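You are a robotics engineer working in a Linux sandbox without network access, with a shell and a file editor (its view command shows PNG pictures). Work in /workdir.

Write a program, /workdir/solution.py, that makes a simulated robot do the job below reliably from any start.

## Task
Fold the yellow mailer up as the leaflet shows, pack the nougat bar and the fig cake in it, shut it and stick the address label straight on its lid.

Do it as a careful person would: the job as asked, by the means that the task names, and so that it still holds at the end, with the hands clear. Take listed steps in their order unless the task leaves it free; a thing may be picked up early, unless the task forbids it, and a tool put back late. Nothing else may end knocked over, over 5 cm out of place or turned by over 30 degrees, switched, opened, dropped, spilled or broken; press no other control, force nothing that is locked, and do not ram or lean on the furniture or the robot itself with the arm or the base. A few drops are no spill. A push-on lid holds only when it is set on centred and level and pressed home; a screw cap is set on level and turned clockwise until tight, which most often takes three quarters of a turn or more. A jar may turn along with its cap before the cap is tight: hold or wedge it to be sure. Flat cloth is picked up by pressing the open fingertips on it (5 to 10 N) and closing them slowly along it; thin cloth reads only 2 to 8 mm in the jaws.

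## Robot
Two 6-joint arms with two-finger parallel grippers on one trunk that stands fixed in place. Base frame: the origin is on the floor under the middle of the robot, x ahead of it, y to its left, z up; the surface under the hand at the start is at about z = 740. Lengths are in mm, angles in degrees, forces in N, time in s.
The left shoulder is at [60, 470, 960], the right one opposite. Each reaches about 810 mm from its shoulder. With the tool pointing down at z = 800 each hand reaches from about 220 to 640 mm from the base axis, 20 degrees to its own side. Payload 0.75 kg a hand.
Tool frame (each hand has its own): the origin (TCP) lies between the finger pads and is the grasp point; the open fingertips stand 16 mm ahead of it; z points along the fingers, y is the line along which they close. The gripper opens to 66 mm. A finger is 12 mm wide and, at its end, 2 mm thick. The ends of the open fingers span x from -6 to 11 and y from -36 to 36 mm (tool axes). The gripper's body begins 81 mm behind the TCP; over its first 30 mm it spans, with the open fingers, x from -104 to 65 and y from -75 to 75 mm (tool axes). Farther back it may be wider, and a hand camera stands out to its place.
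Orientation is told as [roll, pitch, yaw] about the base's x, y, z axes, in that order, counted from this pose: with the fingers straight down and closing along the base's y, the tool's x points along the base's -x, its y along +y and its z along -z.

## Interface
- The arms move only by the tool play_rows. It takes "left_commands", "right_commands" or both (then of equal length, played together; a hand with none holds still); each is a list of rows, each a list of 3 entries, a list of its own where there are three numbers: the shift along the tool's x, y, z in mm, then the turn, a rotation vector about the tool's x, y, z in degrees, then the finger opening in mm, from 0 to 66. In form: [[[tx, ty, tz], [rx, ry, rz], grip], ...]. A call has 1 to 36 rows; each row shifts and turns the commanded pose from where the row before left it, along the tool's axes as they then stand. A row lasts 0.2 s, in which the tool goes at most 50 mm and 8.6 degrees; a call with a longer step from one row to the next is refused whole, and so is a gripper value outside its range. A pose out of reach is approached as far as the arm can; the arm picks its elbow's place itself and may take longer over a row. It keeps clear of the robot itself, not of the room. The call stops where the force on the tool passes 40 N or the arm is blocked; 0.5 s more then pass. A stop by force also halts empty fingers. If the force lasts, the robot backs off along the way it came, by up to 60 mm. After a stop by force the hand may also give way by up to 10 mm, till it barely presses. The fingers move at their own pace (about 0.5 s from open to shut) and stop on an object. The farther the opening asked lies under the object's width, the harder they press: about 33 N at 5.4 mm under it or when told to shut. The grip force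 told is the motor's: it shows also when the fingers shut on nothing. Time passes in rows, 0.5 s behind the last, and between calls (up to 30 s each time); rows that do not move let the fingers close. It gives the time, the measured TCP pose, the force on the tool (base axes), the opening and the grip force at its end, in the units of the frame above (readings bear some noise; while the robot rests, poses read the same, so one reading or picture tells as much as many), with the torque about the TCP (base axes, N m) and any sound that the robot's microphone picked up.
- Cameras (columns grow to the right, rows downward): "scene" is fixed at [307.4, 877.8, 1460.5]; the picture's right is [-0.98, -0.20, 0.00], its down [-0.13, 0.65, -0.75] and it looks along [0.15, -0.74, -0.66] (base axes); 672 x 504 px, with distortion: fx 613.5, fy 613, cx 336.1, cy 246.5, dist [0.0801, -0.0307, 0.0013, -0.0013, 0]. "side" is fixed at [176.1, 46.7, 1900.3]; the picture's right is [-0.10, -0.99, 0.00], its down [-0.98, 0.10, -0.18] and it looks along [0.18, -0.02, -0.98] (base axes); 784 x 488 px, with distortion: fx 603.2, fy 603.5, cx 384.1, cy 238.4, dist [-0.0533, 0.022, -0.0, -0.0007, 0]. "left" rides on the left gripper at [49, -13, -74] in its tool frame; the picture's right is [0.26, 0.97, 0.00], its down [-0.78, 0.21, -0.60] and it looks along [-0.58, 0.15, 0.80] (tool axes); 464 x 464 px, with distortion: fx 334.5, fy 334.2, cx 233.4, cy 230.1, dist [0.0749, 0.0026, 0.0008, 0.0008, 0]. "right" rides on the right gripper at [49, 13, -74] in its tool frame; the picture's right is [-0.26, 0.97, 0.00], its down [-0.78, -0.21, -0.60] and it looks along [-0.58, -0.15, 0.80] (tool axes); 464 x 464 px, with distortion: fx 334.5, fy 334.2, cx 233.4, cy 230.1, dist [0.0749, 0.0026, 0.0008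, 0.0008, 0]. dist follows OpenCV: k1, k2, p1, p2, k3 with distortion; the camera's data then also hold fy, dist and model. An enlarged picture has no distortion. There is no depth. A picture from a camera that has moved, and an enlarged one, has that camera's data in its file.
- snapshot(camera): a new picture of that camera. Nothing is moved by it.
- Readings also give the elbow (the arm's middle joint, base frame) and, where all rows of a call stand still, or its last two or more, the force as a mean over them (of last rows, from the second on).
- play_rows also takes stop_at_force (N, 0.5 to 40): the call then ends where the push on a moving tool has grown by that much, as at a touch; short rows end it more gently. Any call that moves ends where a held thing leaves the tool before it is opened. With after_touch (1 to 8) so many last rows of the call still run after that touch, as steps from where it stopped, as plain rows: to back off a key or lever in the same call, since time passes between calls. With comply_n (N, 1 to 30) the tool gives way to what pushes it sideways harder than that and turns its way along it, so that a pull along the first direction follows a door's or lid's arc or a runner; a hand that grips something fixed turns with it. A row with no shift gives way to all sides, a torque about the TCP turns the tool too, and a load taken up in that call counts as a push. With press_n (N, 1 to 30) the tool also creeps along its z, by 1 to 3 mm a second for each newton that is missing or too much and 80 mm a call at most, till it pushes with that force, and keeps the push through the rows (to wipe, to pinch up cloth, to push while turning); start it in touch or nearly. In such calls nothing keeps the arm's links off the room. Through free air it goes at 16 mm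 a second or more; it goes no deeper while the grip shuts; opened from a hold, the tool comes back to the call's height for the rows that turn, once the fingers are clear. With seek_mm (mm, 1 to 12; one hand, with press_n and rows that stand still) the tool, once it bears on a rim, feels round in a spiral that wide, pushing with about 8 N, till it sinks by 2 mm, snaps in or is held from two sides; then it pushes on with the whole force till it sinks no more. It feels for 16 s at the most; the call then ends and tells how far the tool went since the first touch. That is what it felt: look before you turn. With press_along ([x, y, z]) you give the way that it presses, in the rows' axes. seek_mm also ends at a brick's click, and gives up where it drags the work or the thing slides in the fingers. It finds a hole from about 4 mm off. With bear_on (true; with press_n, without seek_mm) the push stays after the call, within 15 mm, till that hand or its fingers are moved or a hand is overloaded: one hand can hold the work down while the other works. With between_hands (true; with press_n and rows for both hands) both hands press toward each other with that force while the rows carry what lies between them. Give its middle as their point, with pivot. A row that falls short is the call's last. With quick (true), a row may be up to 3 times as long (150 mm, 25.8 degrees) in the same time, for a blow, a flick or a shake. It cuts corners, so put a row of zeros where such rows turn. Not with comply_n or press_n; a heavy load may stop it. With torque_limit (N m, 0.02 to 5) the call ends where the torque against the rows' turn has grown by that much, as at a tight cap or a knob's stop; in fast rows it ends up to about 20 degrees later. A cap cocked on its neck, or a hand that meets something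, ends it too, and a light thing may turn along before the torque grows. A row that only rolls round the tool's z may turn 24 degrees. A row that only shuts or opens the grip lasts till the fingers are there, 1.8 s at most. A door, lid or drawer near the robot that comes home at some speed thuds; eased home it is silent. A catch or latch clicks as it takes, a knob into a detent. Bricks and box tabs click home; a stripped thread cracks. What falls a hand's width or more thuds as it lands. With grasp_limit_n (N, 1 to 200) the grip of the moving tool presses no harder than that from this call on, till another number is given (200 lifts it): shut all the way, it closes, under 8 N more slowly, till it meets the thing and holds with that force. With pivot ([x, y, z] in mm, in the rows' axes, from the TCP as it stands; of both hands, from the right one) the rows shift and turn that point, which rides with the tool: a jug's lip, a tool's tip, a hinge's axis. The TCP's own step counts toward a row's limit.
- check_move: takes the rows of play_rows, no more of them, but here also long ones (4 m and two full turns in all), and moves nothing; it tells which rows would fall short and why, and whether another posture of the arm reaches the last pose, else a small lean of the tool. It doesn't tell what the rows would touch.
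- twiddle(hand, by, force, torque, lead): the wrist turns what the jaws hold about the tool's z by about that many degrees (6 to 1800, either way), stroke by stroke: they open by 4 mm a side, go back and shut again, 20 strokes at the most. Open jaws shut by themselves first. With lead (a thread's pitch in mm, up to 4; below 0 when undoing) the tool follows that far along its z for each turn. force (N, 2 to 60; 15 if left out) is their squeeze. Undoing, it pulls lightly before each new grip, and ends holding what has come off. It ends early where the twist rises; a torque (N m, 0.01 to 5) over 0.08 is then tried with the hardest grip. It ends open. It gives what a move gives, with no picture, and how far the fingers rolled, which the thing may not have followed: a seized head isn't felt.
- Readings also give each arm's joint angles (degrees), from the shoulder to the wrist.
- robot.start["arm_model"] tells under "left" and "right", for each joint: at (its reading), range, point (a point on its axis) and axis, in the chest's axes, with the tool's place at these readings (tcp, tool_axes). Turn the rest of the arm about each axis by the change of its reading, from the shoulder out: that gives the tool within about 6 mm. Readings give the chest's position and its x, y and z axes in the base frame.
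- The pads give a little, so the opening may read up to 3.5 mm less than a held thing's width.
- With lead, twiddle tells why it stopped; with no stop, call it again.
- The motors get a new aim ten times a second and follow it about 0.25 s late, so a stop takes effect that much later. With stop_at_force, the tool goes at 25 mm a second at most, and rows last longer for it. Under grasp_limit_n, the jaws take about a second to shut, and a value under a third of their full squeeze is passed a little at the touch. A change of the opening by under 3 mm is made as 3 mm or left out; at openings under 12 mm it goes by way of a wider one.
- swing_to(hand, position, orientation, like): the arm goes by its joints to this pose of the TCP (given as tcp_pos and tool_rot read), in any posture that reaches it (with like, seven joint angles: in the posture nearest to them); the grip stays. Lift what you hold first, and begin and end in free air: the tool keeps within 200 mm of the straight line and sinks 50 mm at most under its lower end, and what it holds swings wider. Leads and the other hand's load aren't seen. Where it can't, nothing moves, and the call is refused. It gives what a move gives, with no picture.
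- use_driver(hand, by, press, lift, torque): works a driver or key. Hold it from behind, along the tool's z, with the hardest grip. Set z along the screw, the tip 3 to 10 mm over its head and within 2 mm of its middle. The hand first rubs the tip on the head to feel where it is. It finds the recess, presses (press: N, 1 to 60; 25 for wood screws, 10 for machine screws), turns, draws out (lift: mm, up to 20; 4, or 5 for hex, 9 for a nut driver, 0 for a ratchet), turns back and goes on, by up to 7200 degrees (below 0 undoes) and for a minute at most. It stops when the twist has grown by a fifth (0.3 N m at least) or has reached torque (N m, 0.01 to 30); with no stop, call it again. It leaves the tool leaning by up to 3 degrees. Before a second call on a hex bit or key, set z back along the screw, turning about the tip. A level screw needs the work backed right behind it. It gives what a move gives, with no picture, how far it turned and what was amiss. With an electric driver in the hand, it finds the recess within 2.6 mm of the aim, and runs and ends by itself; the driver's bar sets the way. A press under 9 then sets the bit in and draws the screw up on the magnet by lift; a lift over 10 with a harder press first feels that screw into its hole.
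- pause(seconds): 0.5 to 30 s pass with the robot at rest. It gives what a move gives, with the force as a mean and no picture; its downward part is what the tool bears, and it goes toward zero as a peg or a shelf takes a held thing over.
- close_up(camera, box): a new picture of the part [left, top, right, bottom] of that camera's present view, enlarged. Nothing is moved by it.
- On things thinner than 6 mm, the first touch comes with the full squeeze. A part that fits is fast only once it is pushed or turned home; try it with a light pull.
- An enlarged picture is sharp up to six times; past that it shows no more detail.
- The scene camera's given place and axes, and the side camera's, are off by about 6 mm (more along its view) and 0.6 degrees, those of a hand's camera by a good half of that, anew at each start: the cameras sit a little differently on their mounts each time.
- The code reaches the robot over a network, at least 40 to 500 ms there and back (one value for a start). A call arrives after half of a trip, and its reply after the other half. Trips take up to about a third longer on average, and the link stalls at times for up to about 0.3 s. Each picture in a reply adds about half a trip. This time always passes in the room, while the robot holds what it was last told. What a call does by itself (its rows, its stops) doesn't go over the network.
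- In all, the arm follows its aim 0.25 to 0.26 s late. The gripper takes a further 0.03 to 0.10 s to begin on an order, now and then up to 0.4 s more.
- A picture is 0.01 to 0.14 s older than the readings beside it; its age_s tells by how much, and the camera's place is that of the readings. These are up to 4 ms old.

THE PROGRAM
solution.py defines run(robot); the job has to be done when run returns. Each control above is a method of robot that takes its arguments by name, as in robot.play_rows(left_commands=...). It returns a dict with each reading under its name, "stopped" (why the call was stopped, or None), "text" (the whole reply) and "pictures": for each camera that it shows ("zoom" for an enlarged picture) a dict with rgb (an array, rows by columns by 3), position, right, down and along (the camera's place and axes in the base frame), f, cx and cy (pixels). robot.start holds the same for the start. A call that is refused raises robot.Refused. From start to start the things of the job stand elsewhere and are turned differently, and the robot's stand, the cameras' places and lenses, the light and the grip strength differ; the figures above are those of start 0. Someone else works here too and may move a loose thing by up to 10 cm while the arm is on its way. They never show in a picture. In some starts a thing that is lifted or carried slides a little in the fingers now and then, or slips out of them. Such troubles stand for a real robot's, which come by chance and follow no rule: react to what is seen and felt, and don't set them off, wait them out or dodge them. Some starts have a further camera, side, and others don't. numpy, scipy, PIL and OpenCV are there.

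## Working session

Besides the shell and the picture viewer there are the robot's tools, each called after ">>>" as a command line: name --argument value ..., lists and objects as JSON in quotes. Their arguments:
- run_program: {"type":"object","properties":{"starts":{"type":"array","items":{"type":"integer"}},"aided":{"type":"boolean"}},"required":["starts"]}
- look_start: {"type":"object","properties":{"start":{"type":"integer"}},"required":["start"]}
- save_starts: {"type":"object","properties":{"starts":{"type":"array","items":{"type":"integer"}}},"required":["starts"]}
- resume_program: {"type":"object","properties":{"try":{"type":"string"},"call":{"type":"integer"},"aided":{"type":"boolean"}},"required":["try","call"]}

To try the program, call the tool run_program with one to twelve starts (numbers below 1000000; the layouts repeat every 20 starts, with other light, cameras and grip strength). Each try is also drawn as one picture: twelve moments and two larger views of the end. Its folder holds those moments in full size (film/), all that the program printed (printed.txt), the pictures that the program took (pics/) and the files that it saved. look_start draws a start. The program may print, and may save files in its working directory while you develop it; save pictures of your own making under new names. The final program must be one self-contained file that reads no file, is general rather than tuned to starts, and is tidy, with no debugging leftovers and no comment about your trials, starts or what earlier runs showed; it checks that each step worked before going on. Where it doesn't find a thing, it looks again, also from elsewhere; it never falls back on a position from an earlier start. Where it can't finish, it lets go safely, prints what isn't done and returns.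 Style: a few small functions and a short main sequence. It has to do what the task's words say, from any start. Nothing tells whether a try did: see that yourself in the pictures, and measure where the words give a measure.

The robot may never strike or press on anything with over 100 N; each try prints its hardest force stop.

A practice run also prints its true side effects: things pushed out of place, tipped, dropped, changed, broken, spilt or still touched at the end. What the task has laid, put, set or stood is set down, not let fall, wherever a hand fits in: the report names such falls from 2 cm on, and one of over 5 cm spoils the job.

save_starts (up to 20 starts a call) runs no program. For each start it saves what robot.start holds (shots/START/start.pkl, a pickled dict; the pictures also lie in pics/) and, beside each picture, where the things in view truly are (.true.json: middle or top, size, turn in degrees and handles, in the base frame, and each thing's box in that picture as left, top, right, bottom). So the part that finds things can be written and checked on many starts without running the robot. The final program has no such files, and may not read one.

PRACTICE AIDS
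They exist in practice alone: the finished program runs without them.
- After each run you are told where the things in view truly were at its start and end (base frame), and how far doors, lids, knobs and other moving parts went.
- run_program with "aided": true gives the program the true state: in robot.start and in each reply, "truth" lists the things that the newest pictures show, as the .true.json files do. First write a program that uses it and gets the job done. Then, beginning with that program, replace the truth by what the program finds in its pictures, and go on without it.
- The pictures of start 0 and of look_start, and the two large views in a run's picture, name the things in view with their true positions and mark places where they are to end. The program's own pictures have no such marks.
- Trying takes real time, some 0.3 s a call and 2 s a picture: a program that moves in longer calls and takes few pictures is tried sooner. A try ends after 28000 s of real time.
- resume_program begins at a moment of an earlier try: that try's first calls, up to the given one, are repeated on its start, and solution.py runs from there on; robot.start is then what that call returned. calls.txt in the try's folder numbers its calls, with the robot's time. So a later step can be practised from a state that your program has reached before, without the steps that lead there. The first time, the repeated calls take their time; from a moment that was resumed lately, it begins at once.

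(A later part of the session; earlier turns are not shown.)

```bash
cd /workdir && ls && wc src/*.py && cat mk.sh n.sh fakes.sh
```

```text
__pycache__
build.sh
dev
dev2
exp
fakes.sh
last.sh
mk.sh
n.sh
notes.txt
pics
replay.sh
runs
shots
solution.py
src
start0
tmp
  102   503  6210 src/a_geometry.py
   62   249  3880 src/b_mailer.py
  151   592 11467 src/c_vision.py
   57   233  3845 src/d_rig.py
  149   698 10433 src/e_arms.py
  113   530  8606 src/f_bench.py
   66   318  4785 src/g_place.py
   48   290  3541 src/h_hold.py
   53   214  4066 src/i_walls.py
   88   425  6782 src/j_sides.py
   48   239  4022 src/k_lid.py
   69   349  5180 src/l_goods.py
   36   187  3040 src/m_label.py
   45   239  2859 src/y_recover.py
   16    56  1298 src/z_main.py
 1103  5122 80014 total
#!/bin/bash
# usage: [UNTIL=step] [NOSIDE=1] mk.sh [RUN STEP]
cd /workdir; cat src/*.py dev2/harness.py $EXP > solution.py
if [ -n "$1" ]; then d=$(basename $(ls -d runs/$1* | head -1)); echo "RESUME=('$d','$2')" >> solution.py; echo $d $(grep "^== $2 #" runs/$d/notes.txt); else echo "RESUME=None" >> solution.py; fi
echo "UNTIL='$UNTIL'; NOSIDE=${NOSIDE:-0}" >> solution.py
python3 -m py_compile solution.py
#!/bin/bash
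# n.sh RUNPREFIX [FROM [TO]] : notes between two step marks
for d in $(ls -d /workdir/runs/$1*); do echo "--- $(basename $d)"
awk -v a="== ${2:-place} #" -v b="== ${3:-zzz} #" 'index($0,a)==1{p=1} p{print} index($0,b)==1{p=0}' $d/notes.txt | grep -v "${SKIP:-zzzz}" | sed 's/  */ /g; s/\[ /[/g; s/ t [0-9.]* wall/ wall/' | cut -c1-${W:-170}; done
#!/bin/bash
export OMP_NUM_THREADS=1 OPENBLAS_NUM_THREADS=1; cd /workdir
printf "%s\n" "$@" | xargs -P2 -I{} python3 dev2/fake.py {} > tmp/fakes.txt 2>&1; cat tmp/fakes.txt | cut -c1-330
```

```bash
cd /workdir && cat src/a_*.py src/b_*.py src/c_*.py
```

```text
"""Folds the yellow mailer, packs the nougat bar and the fig cake, shuts it and sticks the label on.

Lengths are in mm, angles in degrees, forces in N. Poses are 4 x 4 matrices in the base frame.
The mailer's frame lies under the middle of its base: x along its length, y toward the lid, z up.
"""
from contextlib import suppress
from typing import NamedTuple
import cv2
import numpy as np
from scipy import ndimage
from scipy.optimize import least_squares
from scipy.spatial.transform import Rotation
TABLE=740.
HANDS=('left','right')
SIDE={'left':1,'right':-1}
EX,EY,EZ=np.eye(3)
class Trouble(Exception):
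    """A step did not work."""
def unit(v): return np.asarray(v,float)/(np.linalg.norm(v,axis=-1,keepdims=True)+1e-12)
def rot(vector): return Rotation.from_rotvec(np.array(vector,float),degrees=True).as_matrix()
def rotvec(R): return Rotation.from_matrix(R).as_rotvec(degrees=True)
def cos_sin(angle): return np.cos(np.radians(angle)),np.sin(np.radians(angle))
def Rx(angle):
    c,s=cos_sin(angle); return np.array([[1,0,0],[0,c,-s],[0,s,c]])
def Ry(angle):
    c,s=cos_sin(angle); return np.array([[c,0,s],[0,1,0],[-s,0,c]])
def Rz(angle):
    c,s=cos_sin(angle); return np.array([[c,-s,0],[s,c,0],[0,0,1]])
def pose(position,R):
    M=np.eye(4); M[:3,:3]=R; M[:3,3]=position; return M
def inv(M): return pose(-M[:3,:3].T@M[:3,3],M[:3,:3].T)
def shift(*offset): return pose(offset,np.eye(3))
def about(point,R): return pose(np.array(point,float)-R@point,R)
def apply(M,points): return np.asarray(points,float)@M[:3,:3].T+M[:3,3]
def on_table(x,y,yaw): return pose([x,y,TABLE],Rz(yaw))
def yaw_of(M): return np.degrees(np.arctan2(M[1,0],M[0,0]))
def wrap(angle,period=360): return (angle+period/2)%period-period/2
def axes(z,y=None,x=None):
    """Orientation with this z axis, and its y or x axis as near to the given one as can be."""
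    z=unit(z); x=unit(np.cross(np.cross(z,x) if y is None else y,z))
    return np.array([x,np.cross(z,x),z]).T
def nudge(M,change,centre=None):
    """Shifts a pose by the first three numbers and turns it about a centre by the last three."""
    return shift(*change[:3])@about(M[:3,3] if centre is None else centre,rot(change[3:6]))@M
def change_between(A,B,centre):
    E=A@inv(B); return np.r_[apply(E,centre)-centre,rotvec(E[:3,:3])]
def blend(A,B,t): return pose(A[:3,3]+(B[:3,3]-A[:3,3])*t,A[:3,:3]@rot(rotvec(A[:3,:3].T@B[:3,:3])*t))
def apart(A,B):
    """Distance and angle between two poses."""
    return np.array([np.linalg.norm(A[:3,3]-B[:3,3]),np.linalg.norm(rotvec(A[:3,:3].T@B[:3,:3]))])
def between(keys,steps):
    """Points along the polygon through the keys, no farther apart than the steps."""
    keys=np.array(keys,float); points=[]
    for a,b in zip(keys,keys[1:]):
        n=max(1,int(np.max(np.abs(b-a)/steps)+.99)); points+=[a+(b-a)*j/n for j in range(1,n+1)]
    return points
def corners(xs,ys,zs): return np.array([[x,y,z] for x in xs for y in ys for z in zs],float)
JOINT_LOW=np.array([-175,-104,2,-175,-105,-175.])
JOINT_HIGH=np.array([175,70,178,175,126,175.])
UPPER_ARM=np.array([60,0,300.])
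FOREARM,WRIST=300.,199.7
TIP=np.array([2.5,0,14.5])
def shoulder(hand): return np.array([60,SIDE[hand]*470,960.])
def links(hand,q):
    """The tool's pose, and a point on each joint's axis with that axis."""
    side=SIDE[hand]; waist=Rz(-side*q[0]); upper=waist@Ry(q[1]); fore=upper@Ry(q[2]); rolled=fore@Rz(-side*q[3])
    tool=rolled@Ry(q[4])@Rz(-side*q[5]); base=shoulder(hand); elbow=base+upper@UPPER_ARM; wrist=elbow+fore[:,2]*FOREARM
    directions=[-side*EZ,waist[:,1],waist[:,1],-side*fore[:,2],rolled[:,1],-side*tool[:,2]]
    return pose(wrist+tool[:,2]*WRIST,tool),np.array([base,base,elbow,wrist,wrist,wrist]),np.array(directions)
def forward(hand,q): return links(hand,q)[0]
def jacobian(hand,q):
    tool,points,directions=links(hand,q); return np.r_[np.cross(directions,tool[:3,3]-points).T,directions.T]
def inverse(hand,M,near=None):
    """Joint angles for a tool pose, with the wrist as near to the given angles as can be; None out of reach."""
    side=SIDE[hand]; w=M[:3,3]-M[:3,2]*WRIST-shoulder(hand); upper=np.linalg.norm(UPPER_ARM)
    cosine=(w@w-upper**2-FOREARM**2)/(2*upper*FOREARM)
    if abs(cosine)>1: return None
    bend=np.arccos(cosine); offset=np.arctan2(UPPER_ARM[0],UPPER_ARM[2])
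    rise=np.arctan2(np.hypot(w[0],w[1]),w[2])-np.arctan2(FOREARM*np.sin(bend),upper+FOREARM*cosine)
    arm=np.degrees([-side*np.arctan2(w[1],w[0]),rise-offset,bend+offset]); G=(Rz(-side*arm[0])@Ry(arm[1]+arm[2])).T@M[:3,:3]
    wrist=np.degrees([-side*np.arctan2(G[1,2],G[0,2]),np.arccos(np.clip(G[2,2],-1,1)),-side*np.arctan2(G[2,1],-G[2,0])])
    if near is not None:
        options=[near[3:]+wrap(v-near[3:]) for v in (wrist,wrist*[1,-1,1]+[180,0,180])]
        wrist=min(options,key=lambda v:np.abs(v-near[3:]).sum())
    return np.r_[arm,wrist]
def within_limits(q,margin=0): return q is not None and (q>JOINT_LOW+margin).all() and (q<JOINT_HIGH-margin).all()
def hand_shape(width):
    """Convex pieces of a gripper in its tool frame; the first six are the fingers."""
    sections=[corners(xs,(width/2,width/2+thick),[z]) for z,xs,thick in ((15,(-3,8),2),(-10,(-13,14),12),(-38,(-24,21),24),(-55,(-28,29),26))]
    fingers=[np.r_[a,b]*[1,side,1] for a,b in zip(sections,sections[1:]) for side in (1,-1)]
    bracket=np.array([(x,y,z) for x,z in ((-40,-117),(-105,-97),(-115,-120),(-72,-139),(-40,-135)) for y in (-22,22)])
    return fingers+[corners((-21,21),(-width/2-28,width/2+28),(-55,-78)),corners((-28,22),(-76,76),(-77,-100)),
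        corners((22,64),(-23,23),(-73,-95)),corners((-40,30),(-30,30),(-87,-230)),bracket]
def tip(point,R,beside=0):
    """Tool pose with the middle between the fingertips, or a point beside it, at the given point."""
    return pose(np.array(point,float)-R@(TIP+[0,beside,0]),R)
def finger(point,R,width,toward):
    """Tool pose with the tip of the finger that lies toward a direction at the given point."""
    return tip(point,R,width/2*np.sign(R[:,1]@toward))
def lean(tilt,azimuth,roll=0):
    """Fingers pointing down and leaning by tilt toward an azimuth; at roll 0 they close in the leaning plane."""
    return Rz(azimuth)@Ry(-tilt)@axes(-EZ,y=EX)@Rz(roll)
CARD=2.8
def mirrored(outline): return [(-x,y) for x,y in outline[::-1]]
def cutting_pattern():
    """For each panel: its parent, a point on their crease, the crease's axis and the outline in the flat blank."""
    middle={'base':(None,None,None,[(98.2,-59),(98.2,59)]),
        'front':('base',(0,-59),(-1,0),[(0,-108.5),(5,-109.8),(8.7,-113.5),(10,-118.5),(95,-118.5),(95,-59)]),
        'back':('base',(0,59),(1,0),[(95,59),(95,118)]),
        'lid':('back',(0,118),(1,0),[(87,118),(87,232.5)]),
        'tuck':('lid',(0,232.5),(1,0),[(82.3,232.5),(82.3,264.5),(80.8,272.2),(76.4,278.6),(70,283),(62.3,284.5)])}
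    ear=[(95,62),(145.7,62),(149.7,66),(149.7,99.5),(124,113.7),(95,115.5)]
    ends={'outer':('base',[(98.2,-60.4),(157.2,-60.4),(157.2,60.4),(98.2,60.4)]),
        'top':('outer',[(157.2,-56.2),(164,-56.2),(164,56.2),(157.2,56.2)]),
        'inner':('top',[(164,-56.2),(220.6,-53),(220.6,53),(164,56.2)]),
        'back ear':('back',ear),'front ear':('front',[(x,-y) for x,y in ear[::-1]]),
        'wing':('lid',[(87,119.5),(95,121.5),(104,126.5),(113,134.5),(123,147),(136.5,167.5),(136.5,207),(87,225)])}
    panels={name:(*crease,half+mirrored(half)) for name,(*crease,half) in middle.items()}
    for end in HANDS:
        for name,(parent,outline) in ends.items():
            parent=parent if parent in middle else f'{end} {parent}'; sign=-SIDE[end]
            panels[f'{end} {name}']=(parent,(sign*outline[0][0],0),(0,-sign),outline if sign>0 else mirrored(outline))
    return panels
PANELS=cutting_pattern()
NAMES=list(PANELS)
def panel_poses(angles):
    """Where each panel's part of the flat blank has got to, in the mailer's frame."""
    poses={'base':np.eye(4)}
    for name in NAMES[1:]:
        parent,point,axis,_=PANELS[name]; turn=(Rx if axis[0] else Ry)(sum(axis)*angles[name])
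        poses[name]=poses[parent]@about([*point,CARD/2],turn)
    return poses
def lineage(name): return [name]+lineage(PANELS[name][0]) if name else []
HANGS_ON=np.array([[other in lineage(name) for other in NAMES[1:]] for name in NAMES])
def draw_sheet():
    sheet=np.full((1280,1280),-1,np.int16)
    for i,name in enumerate(NAMES): cv2.fillPoly(sheet,[np.round(np.array(PANELS[name][3])*2+640).astype(np.int32)],i)
    return sheet
SHEET=draw_sheet()
def panel_at(points):
    """Number of the panel at each point of the flat blank, -1 beside it."""
    cell=np.clip(points[...,:2]*2+640.5,0,1279).astype(int); return SHEET[cell[...,1],cell[...,0]]
def outline_marks(step=5):
    """Points along all outlines: their panel, place, outward direction, and the panel beyond them (-1 at a cut edge)."""
    marks=[]
    for i,name in enumerate(NAMES):
        outline=np.c_[PANELS[name][3],np.full(len(PANELS[name][3]),CARD/2)]
        for a,b in zip(outline,np.roll(outline,-1,0)):
            n=int(np.linalg.norm(b-a)/step); marks+=[(i,a+(b-a)*(j+.5)/n,np.cross(unit(b-a),EZ)) for j in range(n)]
    panel,place,outward=map(np.array,zip(*marks)); return panel,place,outward,panel_at(place+outward*.9)
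MARK_PANEL,MARK_PLACE,MARK_OUT,MARK_BEYOND=outline_marks()
FACE_PLACE=corners(np.arange(-217,220,14),np.arange(-112,285,14),[CARD/2])
FACE_PLACE=FACE_PLACE[panel_at(FACE_PLACE)>=0]
class Mailer:
    """What is believed of the mailer: its pose, the angle of each crease and how doubtful that is."""
    def __init__(self,where,angles=None):
        self.pose=where; self.angles=dict(angles or dict.fromkeys(NAMES[1:],0.)); self.doubt=dict.fromkeys(NAMES[1:],.5)
    def bend(self,name,angle,doubt=10.):
        self.angles[name]=float(angle); self.doubt[name]=doubt
    def frames(self): return self.pose@np.array(list(panel_poses(self.angles).values()))
    def points(self):
        """Points spread over all its panels."""
        frames=self.frames()[panel_at(FACE_PLACE)]
        return np.einsum('nij,nj->ni',frames[:,:3,:3],FACE_PLACE)+frames[:,:3,3]
class Camera:
    """A picture with its lens, the place it was taken from, and the pixels that the robot itself may cover."""
    def __init__(self,picture):
        self.rgb=picture['rgb'].astype(np.float32); self.size=np.array(self.rgb.shape[1::-1])
        self.focal=np.array([picture['f'],picture.get('fy',picture['f'])]); self.centre=np.array([picture['cx'],picture['cy']])
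        self.distortion=np.array(picture.get('dist',np.zeros(5)),float); self.hidden=np.zeros(self.rgb.shape[:2],np.uint8)
        self.pose=pose(picture['position'],axes(picture['along'],x=picture['right'])); self.play=1.
    def project(self,points,where=None):
        local=apply(inv(self.pose if where is None else where),points); depth=np.maximum(local[...,2],1e-3)
        x,y=np.clip(local[...,0]/depth,-9,9),np.clip(local[...,1]/depth,-9,9); r=np.minimum(x*x+y*y,1.3)
        k1,k2,p1,p2,k3=self.distortion; gain=1+r*(k1+r*(k2+r*k3))
        return np.stack([x*gain+2*p1*x*y+p2*(r+2*x*x),y*gain+2*p2*x*y+p1*(r+2*y*y)],-1)*self.focal+self.centre
    def hide(self,piece,margin=5):
        depth=apply(inv(self.pose),piece)[:,2]; ahead=depth>10
        if ahead.sum()>2:
            hull=cv2.convexHull(self.project(piece[ahead]).astype(np.int32)); rim=int(2*margin*self.focal[0]/max(depth.max(),100))
            cv2.fillPoly(self.hidden,[hull],1); cv2.polylines(self.hidden,[hull],True,1,rim+1)
    def sample(self,points,where=None):
        """Colour at each point, and whether the picture shows that point."""
        pixels=self.project(points,where).astype(np.float32); shape=pixels.shape[:-1]
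        pixels=np.resize(pixels,(pixels.size//2000+1,1000,2)); count=int(np.prod(shape))
        colour=cv2.remap(self.rgb,pixels,None,cv2.INTER_LINEAR).reshape(-1,3)[:count]
        hidden=cv2.remap(self.hidden,pixels,None,cv2.INTER_NEAREST,borderValue=1).ravel()[:count]
        return colour.reshape(*shape,3),hidden.reshape(shape)==0
def yellowness(colour): return (colour[...,:2].min(-1)-colour[...,2])/(colour.sum(-1)+30)
def like_card(colour): return np.clip((yellowness(colour)-.17)/.08,0,1)
def like_table(colour):
    red,green,blue=np.moveaxis(colour/(colour.sum(-1,keepdims=True)+30),-1,0)
    return np.clip(np.minimum(2*green-red-blue-.05,green-red-.01)/.04,0,1)
def bare_table(colour,picture):
    """Whether colours are those of the table in a picture, in light or shade; dark things mirror its green, but more dimly."""
    green=lambda colour:(2*colour[...,1]-colour[...,0]-colour[...,2])/(colour.sum(-1)+10)
    table=picture[like_table(picture)>.9]
    if len(table)<100: return np.zeros(colour.shape[:-1],bool)
    return (like_table(colour)>.6)&(green(colour)>.72*np.median(green(table)))&(colour.sum(-1)>.41*np.median(table.sum(-1)))
def like_goods(colour): return 1-np.maximum(like_table(colour),like_card(colour))
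def like_paper(colour): return np.clip((colour.min(-1)-95)/60,0,1)*like_goods(colour)
def like_cream(colour): return np.clip((colour.min(-1)-50)/30,0,1)*like_goods(colour)
def like_purple(colour): return np.clip((colour[...,::2].min(-1)-colour[...,1])/(colour.sum(-1)+30)/.04-.25,0,1)
def card_ahead(frames,eye,targets,skip=-1):
    """How far the rays from the eye go till they meet card, as a share of the way to their targets."""
    nearest=np.full(len(targets),np.inf)
    for i,frame in enumerate(frames):
        start=apply(inv(frame),eye); way=(targets-eye)@frame[:3,:3]
        for face in (.3,CARD-.3):
            t=(face-start[2])/(way[:,2]+1e-9); met=(panel_at(start+way*t[:,None])==i)&(t>0)&(skip!=i)
            nearest=np.where(met,np.minimum(nearest,t),nearest)
    return nearest
def visible_edges(frames,eye):
    """Marks on the outline of the faces turned to the eye: panel, place, direction along and across the edge, and kind.

    The kind is 0 before the background, 1 where the cut edge shows beyond the mark, 2 before more card.
    """
    R=frames[MARK_PANEL,:3,:3]; place=np.einsum('nij,nj->ni',R,MARK_PLACE)+frames[MARK_PANEL,:3,3]
    out=np.einsum('nij,nj->ni',R,MARK_OUT); normal=R[:,:,2]; along=np.cross(normal,out); sight=unit(eye-place)
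    across=unit(np.cross(along,sight)); across*=np.sign((across*out).sum(1))[:,None]; cut=MARK_BEYOND<0
    place=place+CARD/2*np.where(cut[:,None],normal*np.sign((normal*sight).sum(1))[:,None],across)
    distance=np.linalg.norm(place-eye,axis=1); free=card_ahead(frames,eye,place,MARK_PANEL)>1-3/distance
    backed=np.isfinite(card_ahead(frames,eye,place+4*across)); faced=np.isfinite(card_ahead(frames,eye,place-2.5*across))
    kind=np.where(backed,np.where((out*sight).sum(1)>.35,1,2),0); keep=free&faced&(cut|~backed)
    return MARK_PANEL[keep],place[keep],along[keep],across[keep],kind[keep]
def edge_offsets(camera,where,place,along,across,kind,reach):
    """How far across each edge the picture shows it, how sure that is, and whether the place is in view at all."""
    offset=np.linspace(-1,1,31)*reach[:,None]; half=np.maximum(.9*np.linalg.norm(place-where[:3,3],axis=1)/camera.focal[0],np.maximum(reach/12,.6))
    def beside(side):
        points=place[:,None]+across[:,None]*(offset+side*half[:,None])[...,None]
        colour,shown=camera.sample(points[:,:,None]+along[:,None,None]*np.array([-1.7,0,1.7])[:,None],where)
        return colour.mean(2),shown.all(2)
    (inside,shown),(outside,_),(deep,_),(far,clear)=beside(-1),beside(1),beside(-2),beside(2)
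    level=lambda colour:colour[...,:2].mean(-1)-colour[...,2]
    drop=(level(inside)-level(outside))/(np.maximum(level(deep),level(far)).clip(0)+12)
    paler=np.clip((yellowness(deep)-yellowness(far))/.2,0,1); kind=kind[:,None]
    strength=np.select([kind==0,kind==1],[drop.clip(0)*paler,drop.clip(0)*(.5+.5*paler)],np.abs(drop)*.8)
    strength=(strength*(yellowness(deep)>.2)*shown*clear)**2
    weight=strength*np.exp(-2*(offset/reach[:,None])**2); best=weight.argmax(1)[:,None]
    near=np.abs(offset-np.take_along_axis(offset,best,1))<=1.5*half[:,None]
    found=(offset*strength*near).sum(1)/((strength*near).sum(1)+1e-9); peak=np.take_along_axis(strength,best,1)[:,0]
    return found,peak/(peak+.04)*(weight*near).sum(1)/(weight.sum(1)+1e-9),shown[:,15]&clear[:,15]
def edge_slopes(frames,panel,place,across):
    """How far each mark moves across its edge with the mailer's shift, its turn and each crease's angle."""
    arms=[np.cross(place-frames[0,:3,3],across)]
    for i,name in enumerate(NAMES[1:],1):
        _,point,axis,_=PANELS[name]; lever=np.cross(place-apply(frames[i],[*point,CARD/2]),across)
        arms.append((lever@frames[i,:3,:2]@axis*HANGS_ON[panel,i-1])[:,None])
    return np.c_[across,np.radians(np.hstack(arms))]
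class Fit:
    """The mailer's model fitted to its edges in some pictures; doubt is the spread of the belief it starts from."""
    def __init__(self,cameras,belief,doubt):
        self.cameras=cameras; self.belief=belief; self.own=len(doubt)
        self.doubt=np.r_[doubt,np.repeat([camera.play for camera in cameras],3)]; self.change=np.zeros(len(self.doubt))
        for share in (1,1,.6,.6,.35,.2,.1,.05,0): self.improve(share)
    def mailer(self):
        angles={name:self.belief.angles[name]+change for name,change in zip(NAMES[1:],self.change[6:])}
        return Mailer(nudge(self.belief.pose,self.change),angles)
    def measure(self,share):
        frames=self.mailer().frames(); rows=[]
        for k,camera in enumerate(self.cameras):
            columns=slice(self.own+3*k,self.own+3*k+3); where=shift(*self.change[columns])@camera.pose
            panel,place,along,across,kind=visible_edges(frames,where[:3,3])
            slope=np.zeros((len(place),len(self.doubt))); slope[:,:self.own]=edge_slopes(frames,panel,place,across); slope[:,columns]=-across
            reach=np.minimum(2.5+2.2*share*np.linalg.norm(slope*self.doubt,axis=1),35)
            found,sure,shown=edge_offsets(camera,where,place,along,across,kind,reach)
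            rows.append([column[shown] for column in (slope,found,sure,reach,panel,kind)])
        return [np.concatenate(column) for column in zip(*rows)]
    def improve(self,share):
        slope,found,sure,reach,panel,kind=self.measure(share); step=np.zeros(len(self.doubt))
        base=.25*sure*np.where(kind>0,.5 if share<.5 else .1,1)
        for narrow in (.5,.25,.18,.18):
            spread=np.maximum(reach*narrow,.7); weight=base/(1+((found-slope@step)/spread)**2)**2/np.maximum(reach/8,.7)**2
            information=slope.T*weight@slope+np.diag(self.doubt**-2.)
            step=np.linalg.solve(information,slope.T@(weight*found)-self.change/self.doubt**2)
        self.change+=step; self.covariance=np.linalg.inv(information); self.spread=np.sqrt(np.diag(self.covariance))
        self.matched=(sure>.4)&(np.abs(found-slope@step)<1.5); self.panel=panel; self.kind=kind
    def score(self):
        """Share of the outline in view that the pictures bear out."""
        return self.matched[self.kind==0].sum()/((self.kind==0).sum()+8)
    def support(self):
        """How much the marks speak for this fit; edges before more card show less often, and so count less."""
        return (self.matched*np.array([1,.6,.27])[self.kind]-np.array([.5,.25,.07])[self.kind]).sum()
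def best_pose(rate,guess,reach,step,turn,turn_step):
    """Tries the poses on a grid in the plane of a guess; gives the best rating and its pose."""
    grid=lambda limit,size:np.arange(-int(limit/size),int(limit/size)+1)*size
    offsets=corners(grid(reach,step),grid(reach,step),[0])@guess[:3,:3].T; found=[]
    for yaw in grid(turn,turn_step):
        turned=guess@about([0,0,0],Rz(yaw)); ratings=rate(turned,offsets)-1e-5*(np.linalg.norm(offsets,axis=1)+abs(yaw))
        found.append((ratings.max(),shift(*offsets[ratings.argmax()])@turned))
    return max(found,key=lambda entry:entry[0])
def search_mailer(cameras,belief,reach,turn):
    """Pose near the believed one at which the mailer's panels cover card and no table in the pictures."""
    points=apply(inv(belief.pose),belief.points())[::2]
    def rate(where,offsets):
        samples=[camera.sample(apply(where,points)+offsets[:,None]) for camera in cameras]
        return sum(((like_card(colour)-like_table(colour))*shown).mean(1) for colour,shown in samples)
    return best_pose(rate,best_pose(rate,belief.pose,reach,16,turn,8)[1],12,4,6,2)[1]
def rate_block(cameras,size,likeness,margin):
    """Rates poses of a block's top by how the pictures change across its silhouette: 1 is a perfect match."""
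    half=np.array(size)/2; along=np.linspace(-.85,.85,7); out=np.repeat([EX,EY,-EX,-EY],len(along),0)
    rim=(out+np.cross(EZ,out)*np.tile(along,4)[:,None])*half
    def rate(where,offsets):
        total=seen=0
        for camera in cameras:
            facing=((apply(inv(where),camera.pose[:3,3])-rim)*out).sum(1)>0; edge=rim-np.outer(facing,EZ)*size[2]
            (inside,shown),(outside,clear)=[camera.sample(apply(where,edge+side*margin*out)+offsets[:,None]) for side in (-1,1)]
            total=total+((likeness(inside)-likeness(outside))*shown*clear).sum(1); seen=seen+(shown*clear).sum(1)
        return total/np.maximum(seen,.75*len(rim))
    return rate
def find_block(cameras,size,likeness,guess,reach,turn):
    """Rating and pose of the top of a block near a guess."""
    for margin,step in ((7,8),(3,3),(1.5,1),(1,.4)):
        guess=best_pose(rate_block(cameras,size,likeness,margin),guess,reach,step,turn,step)[1]; reach=turn=1.3*step
    return rate_block(cameras,size,likeness,5)(guess,np.zeros((1,3)))[0],guess
```

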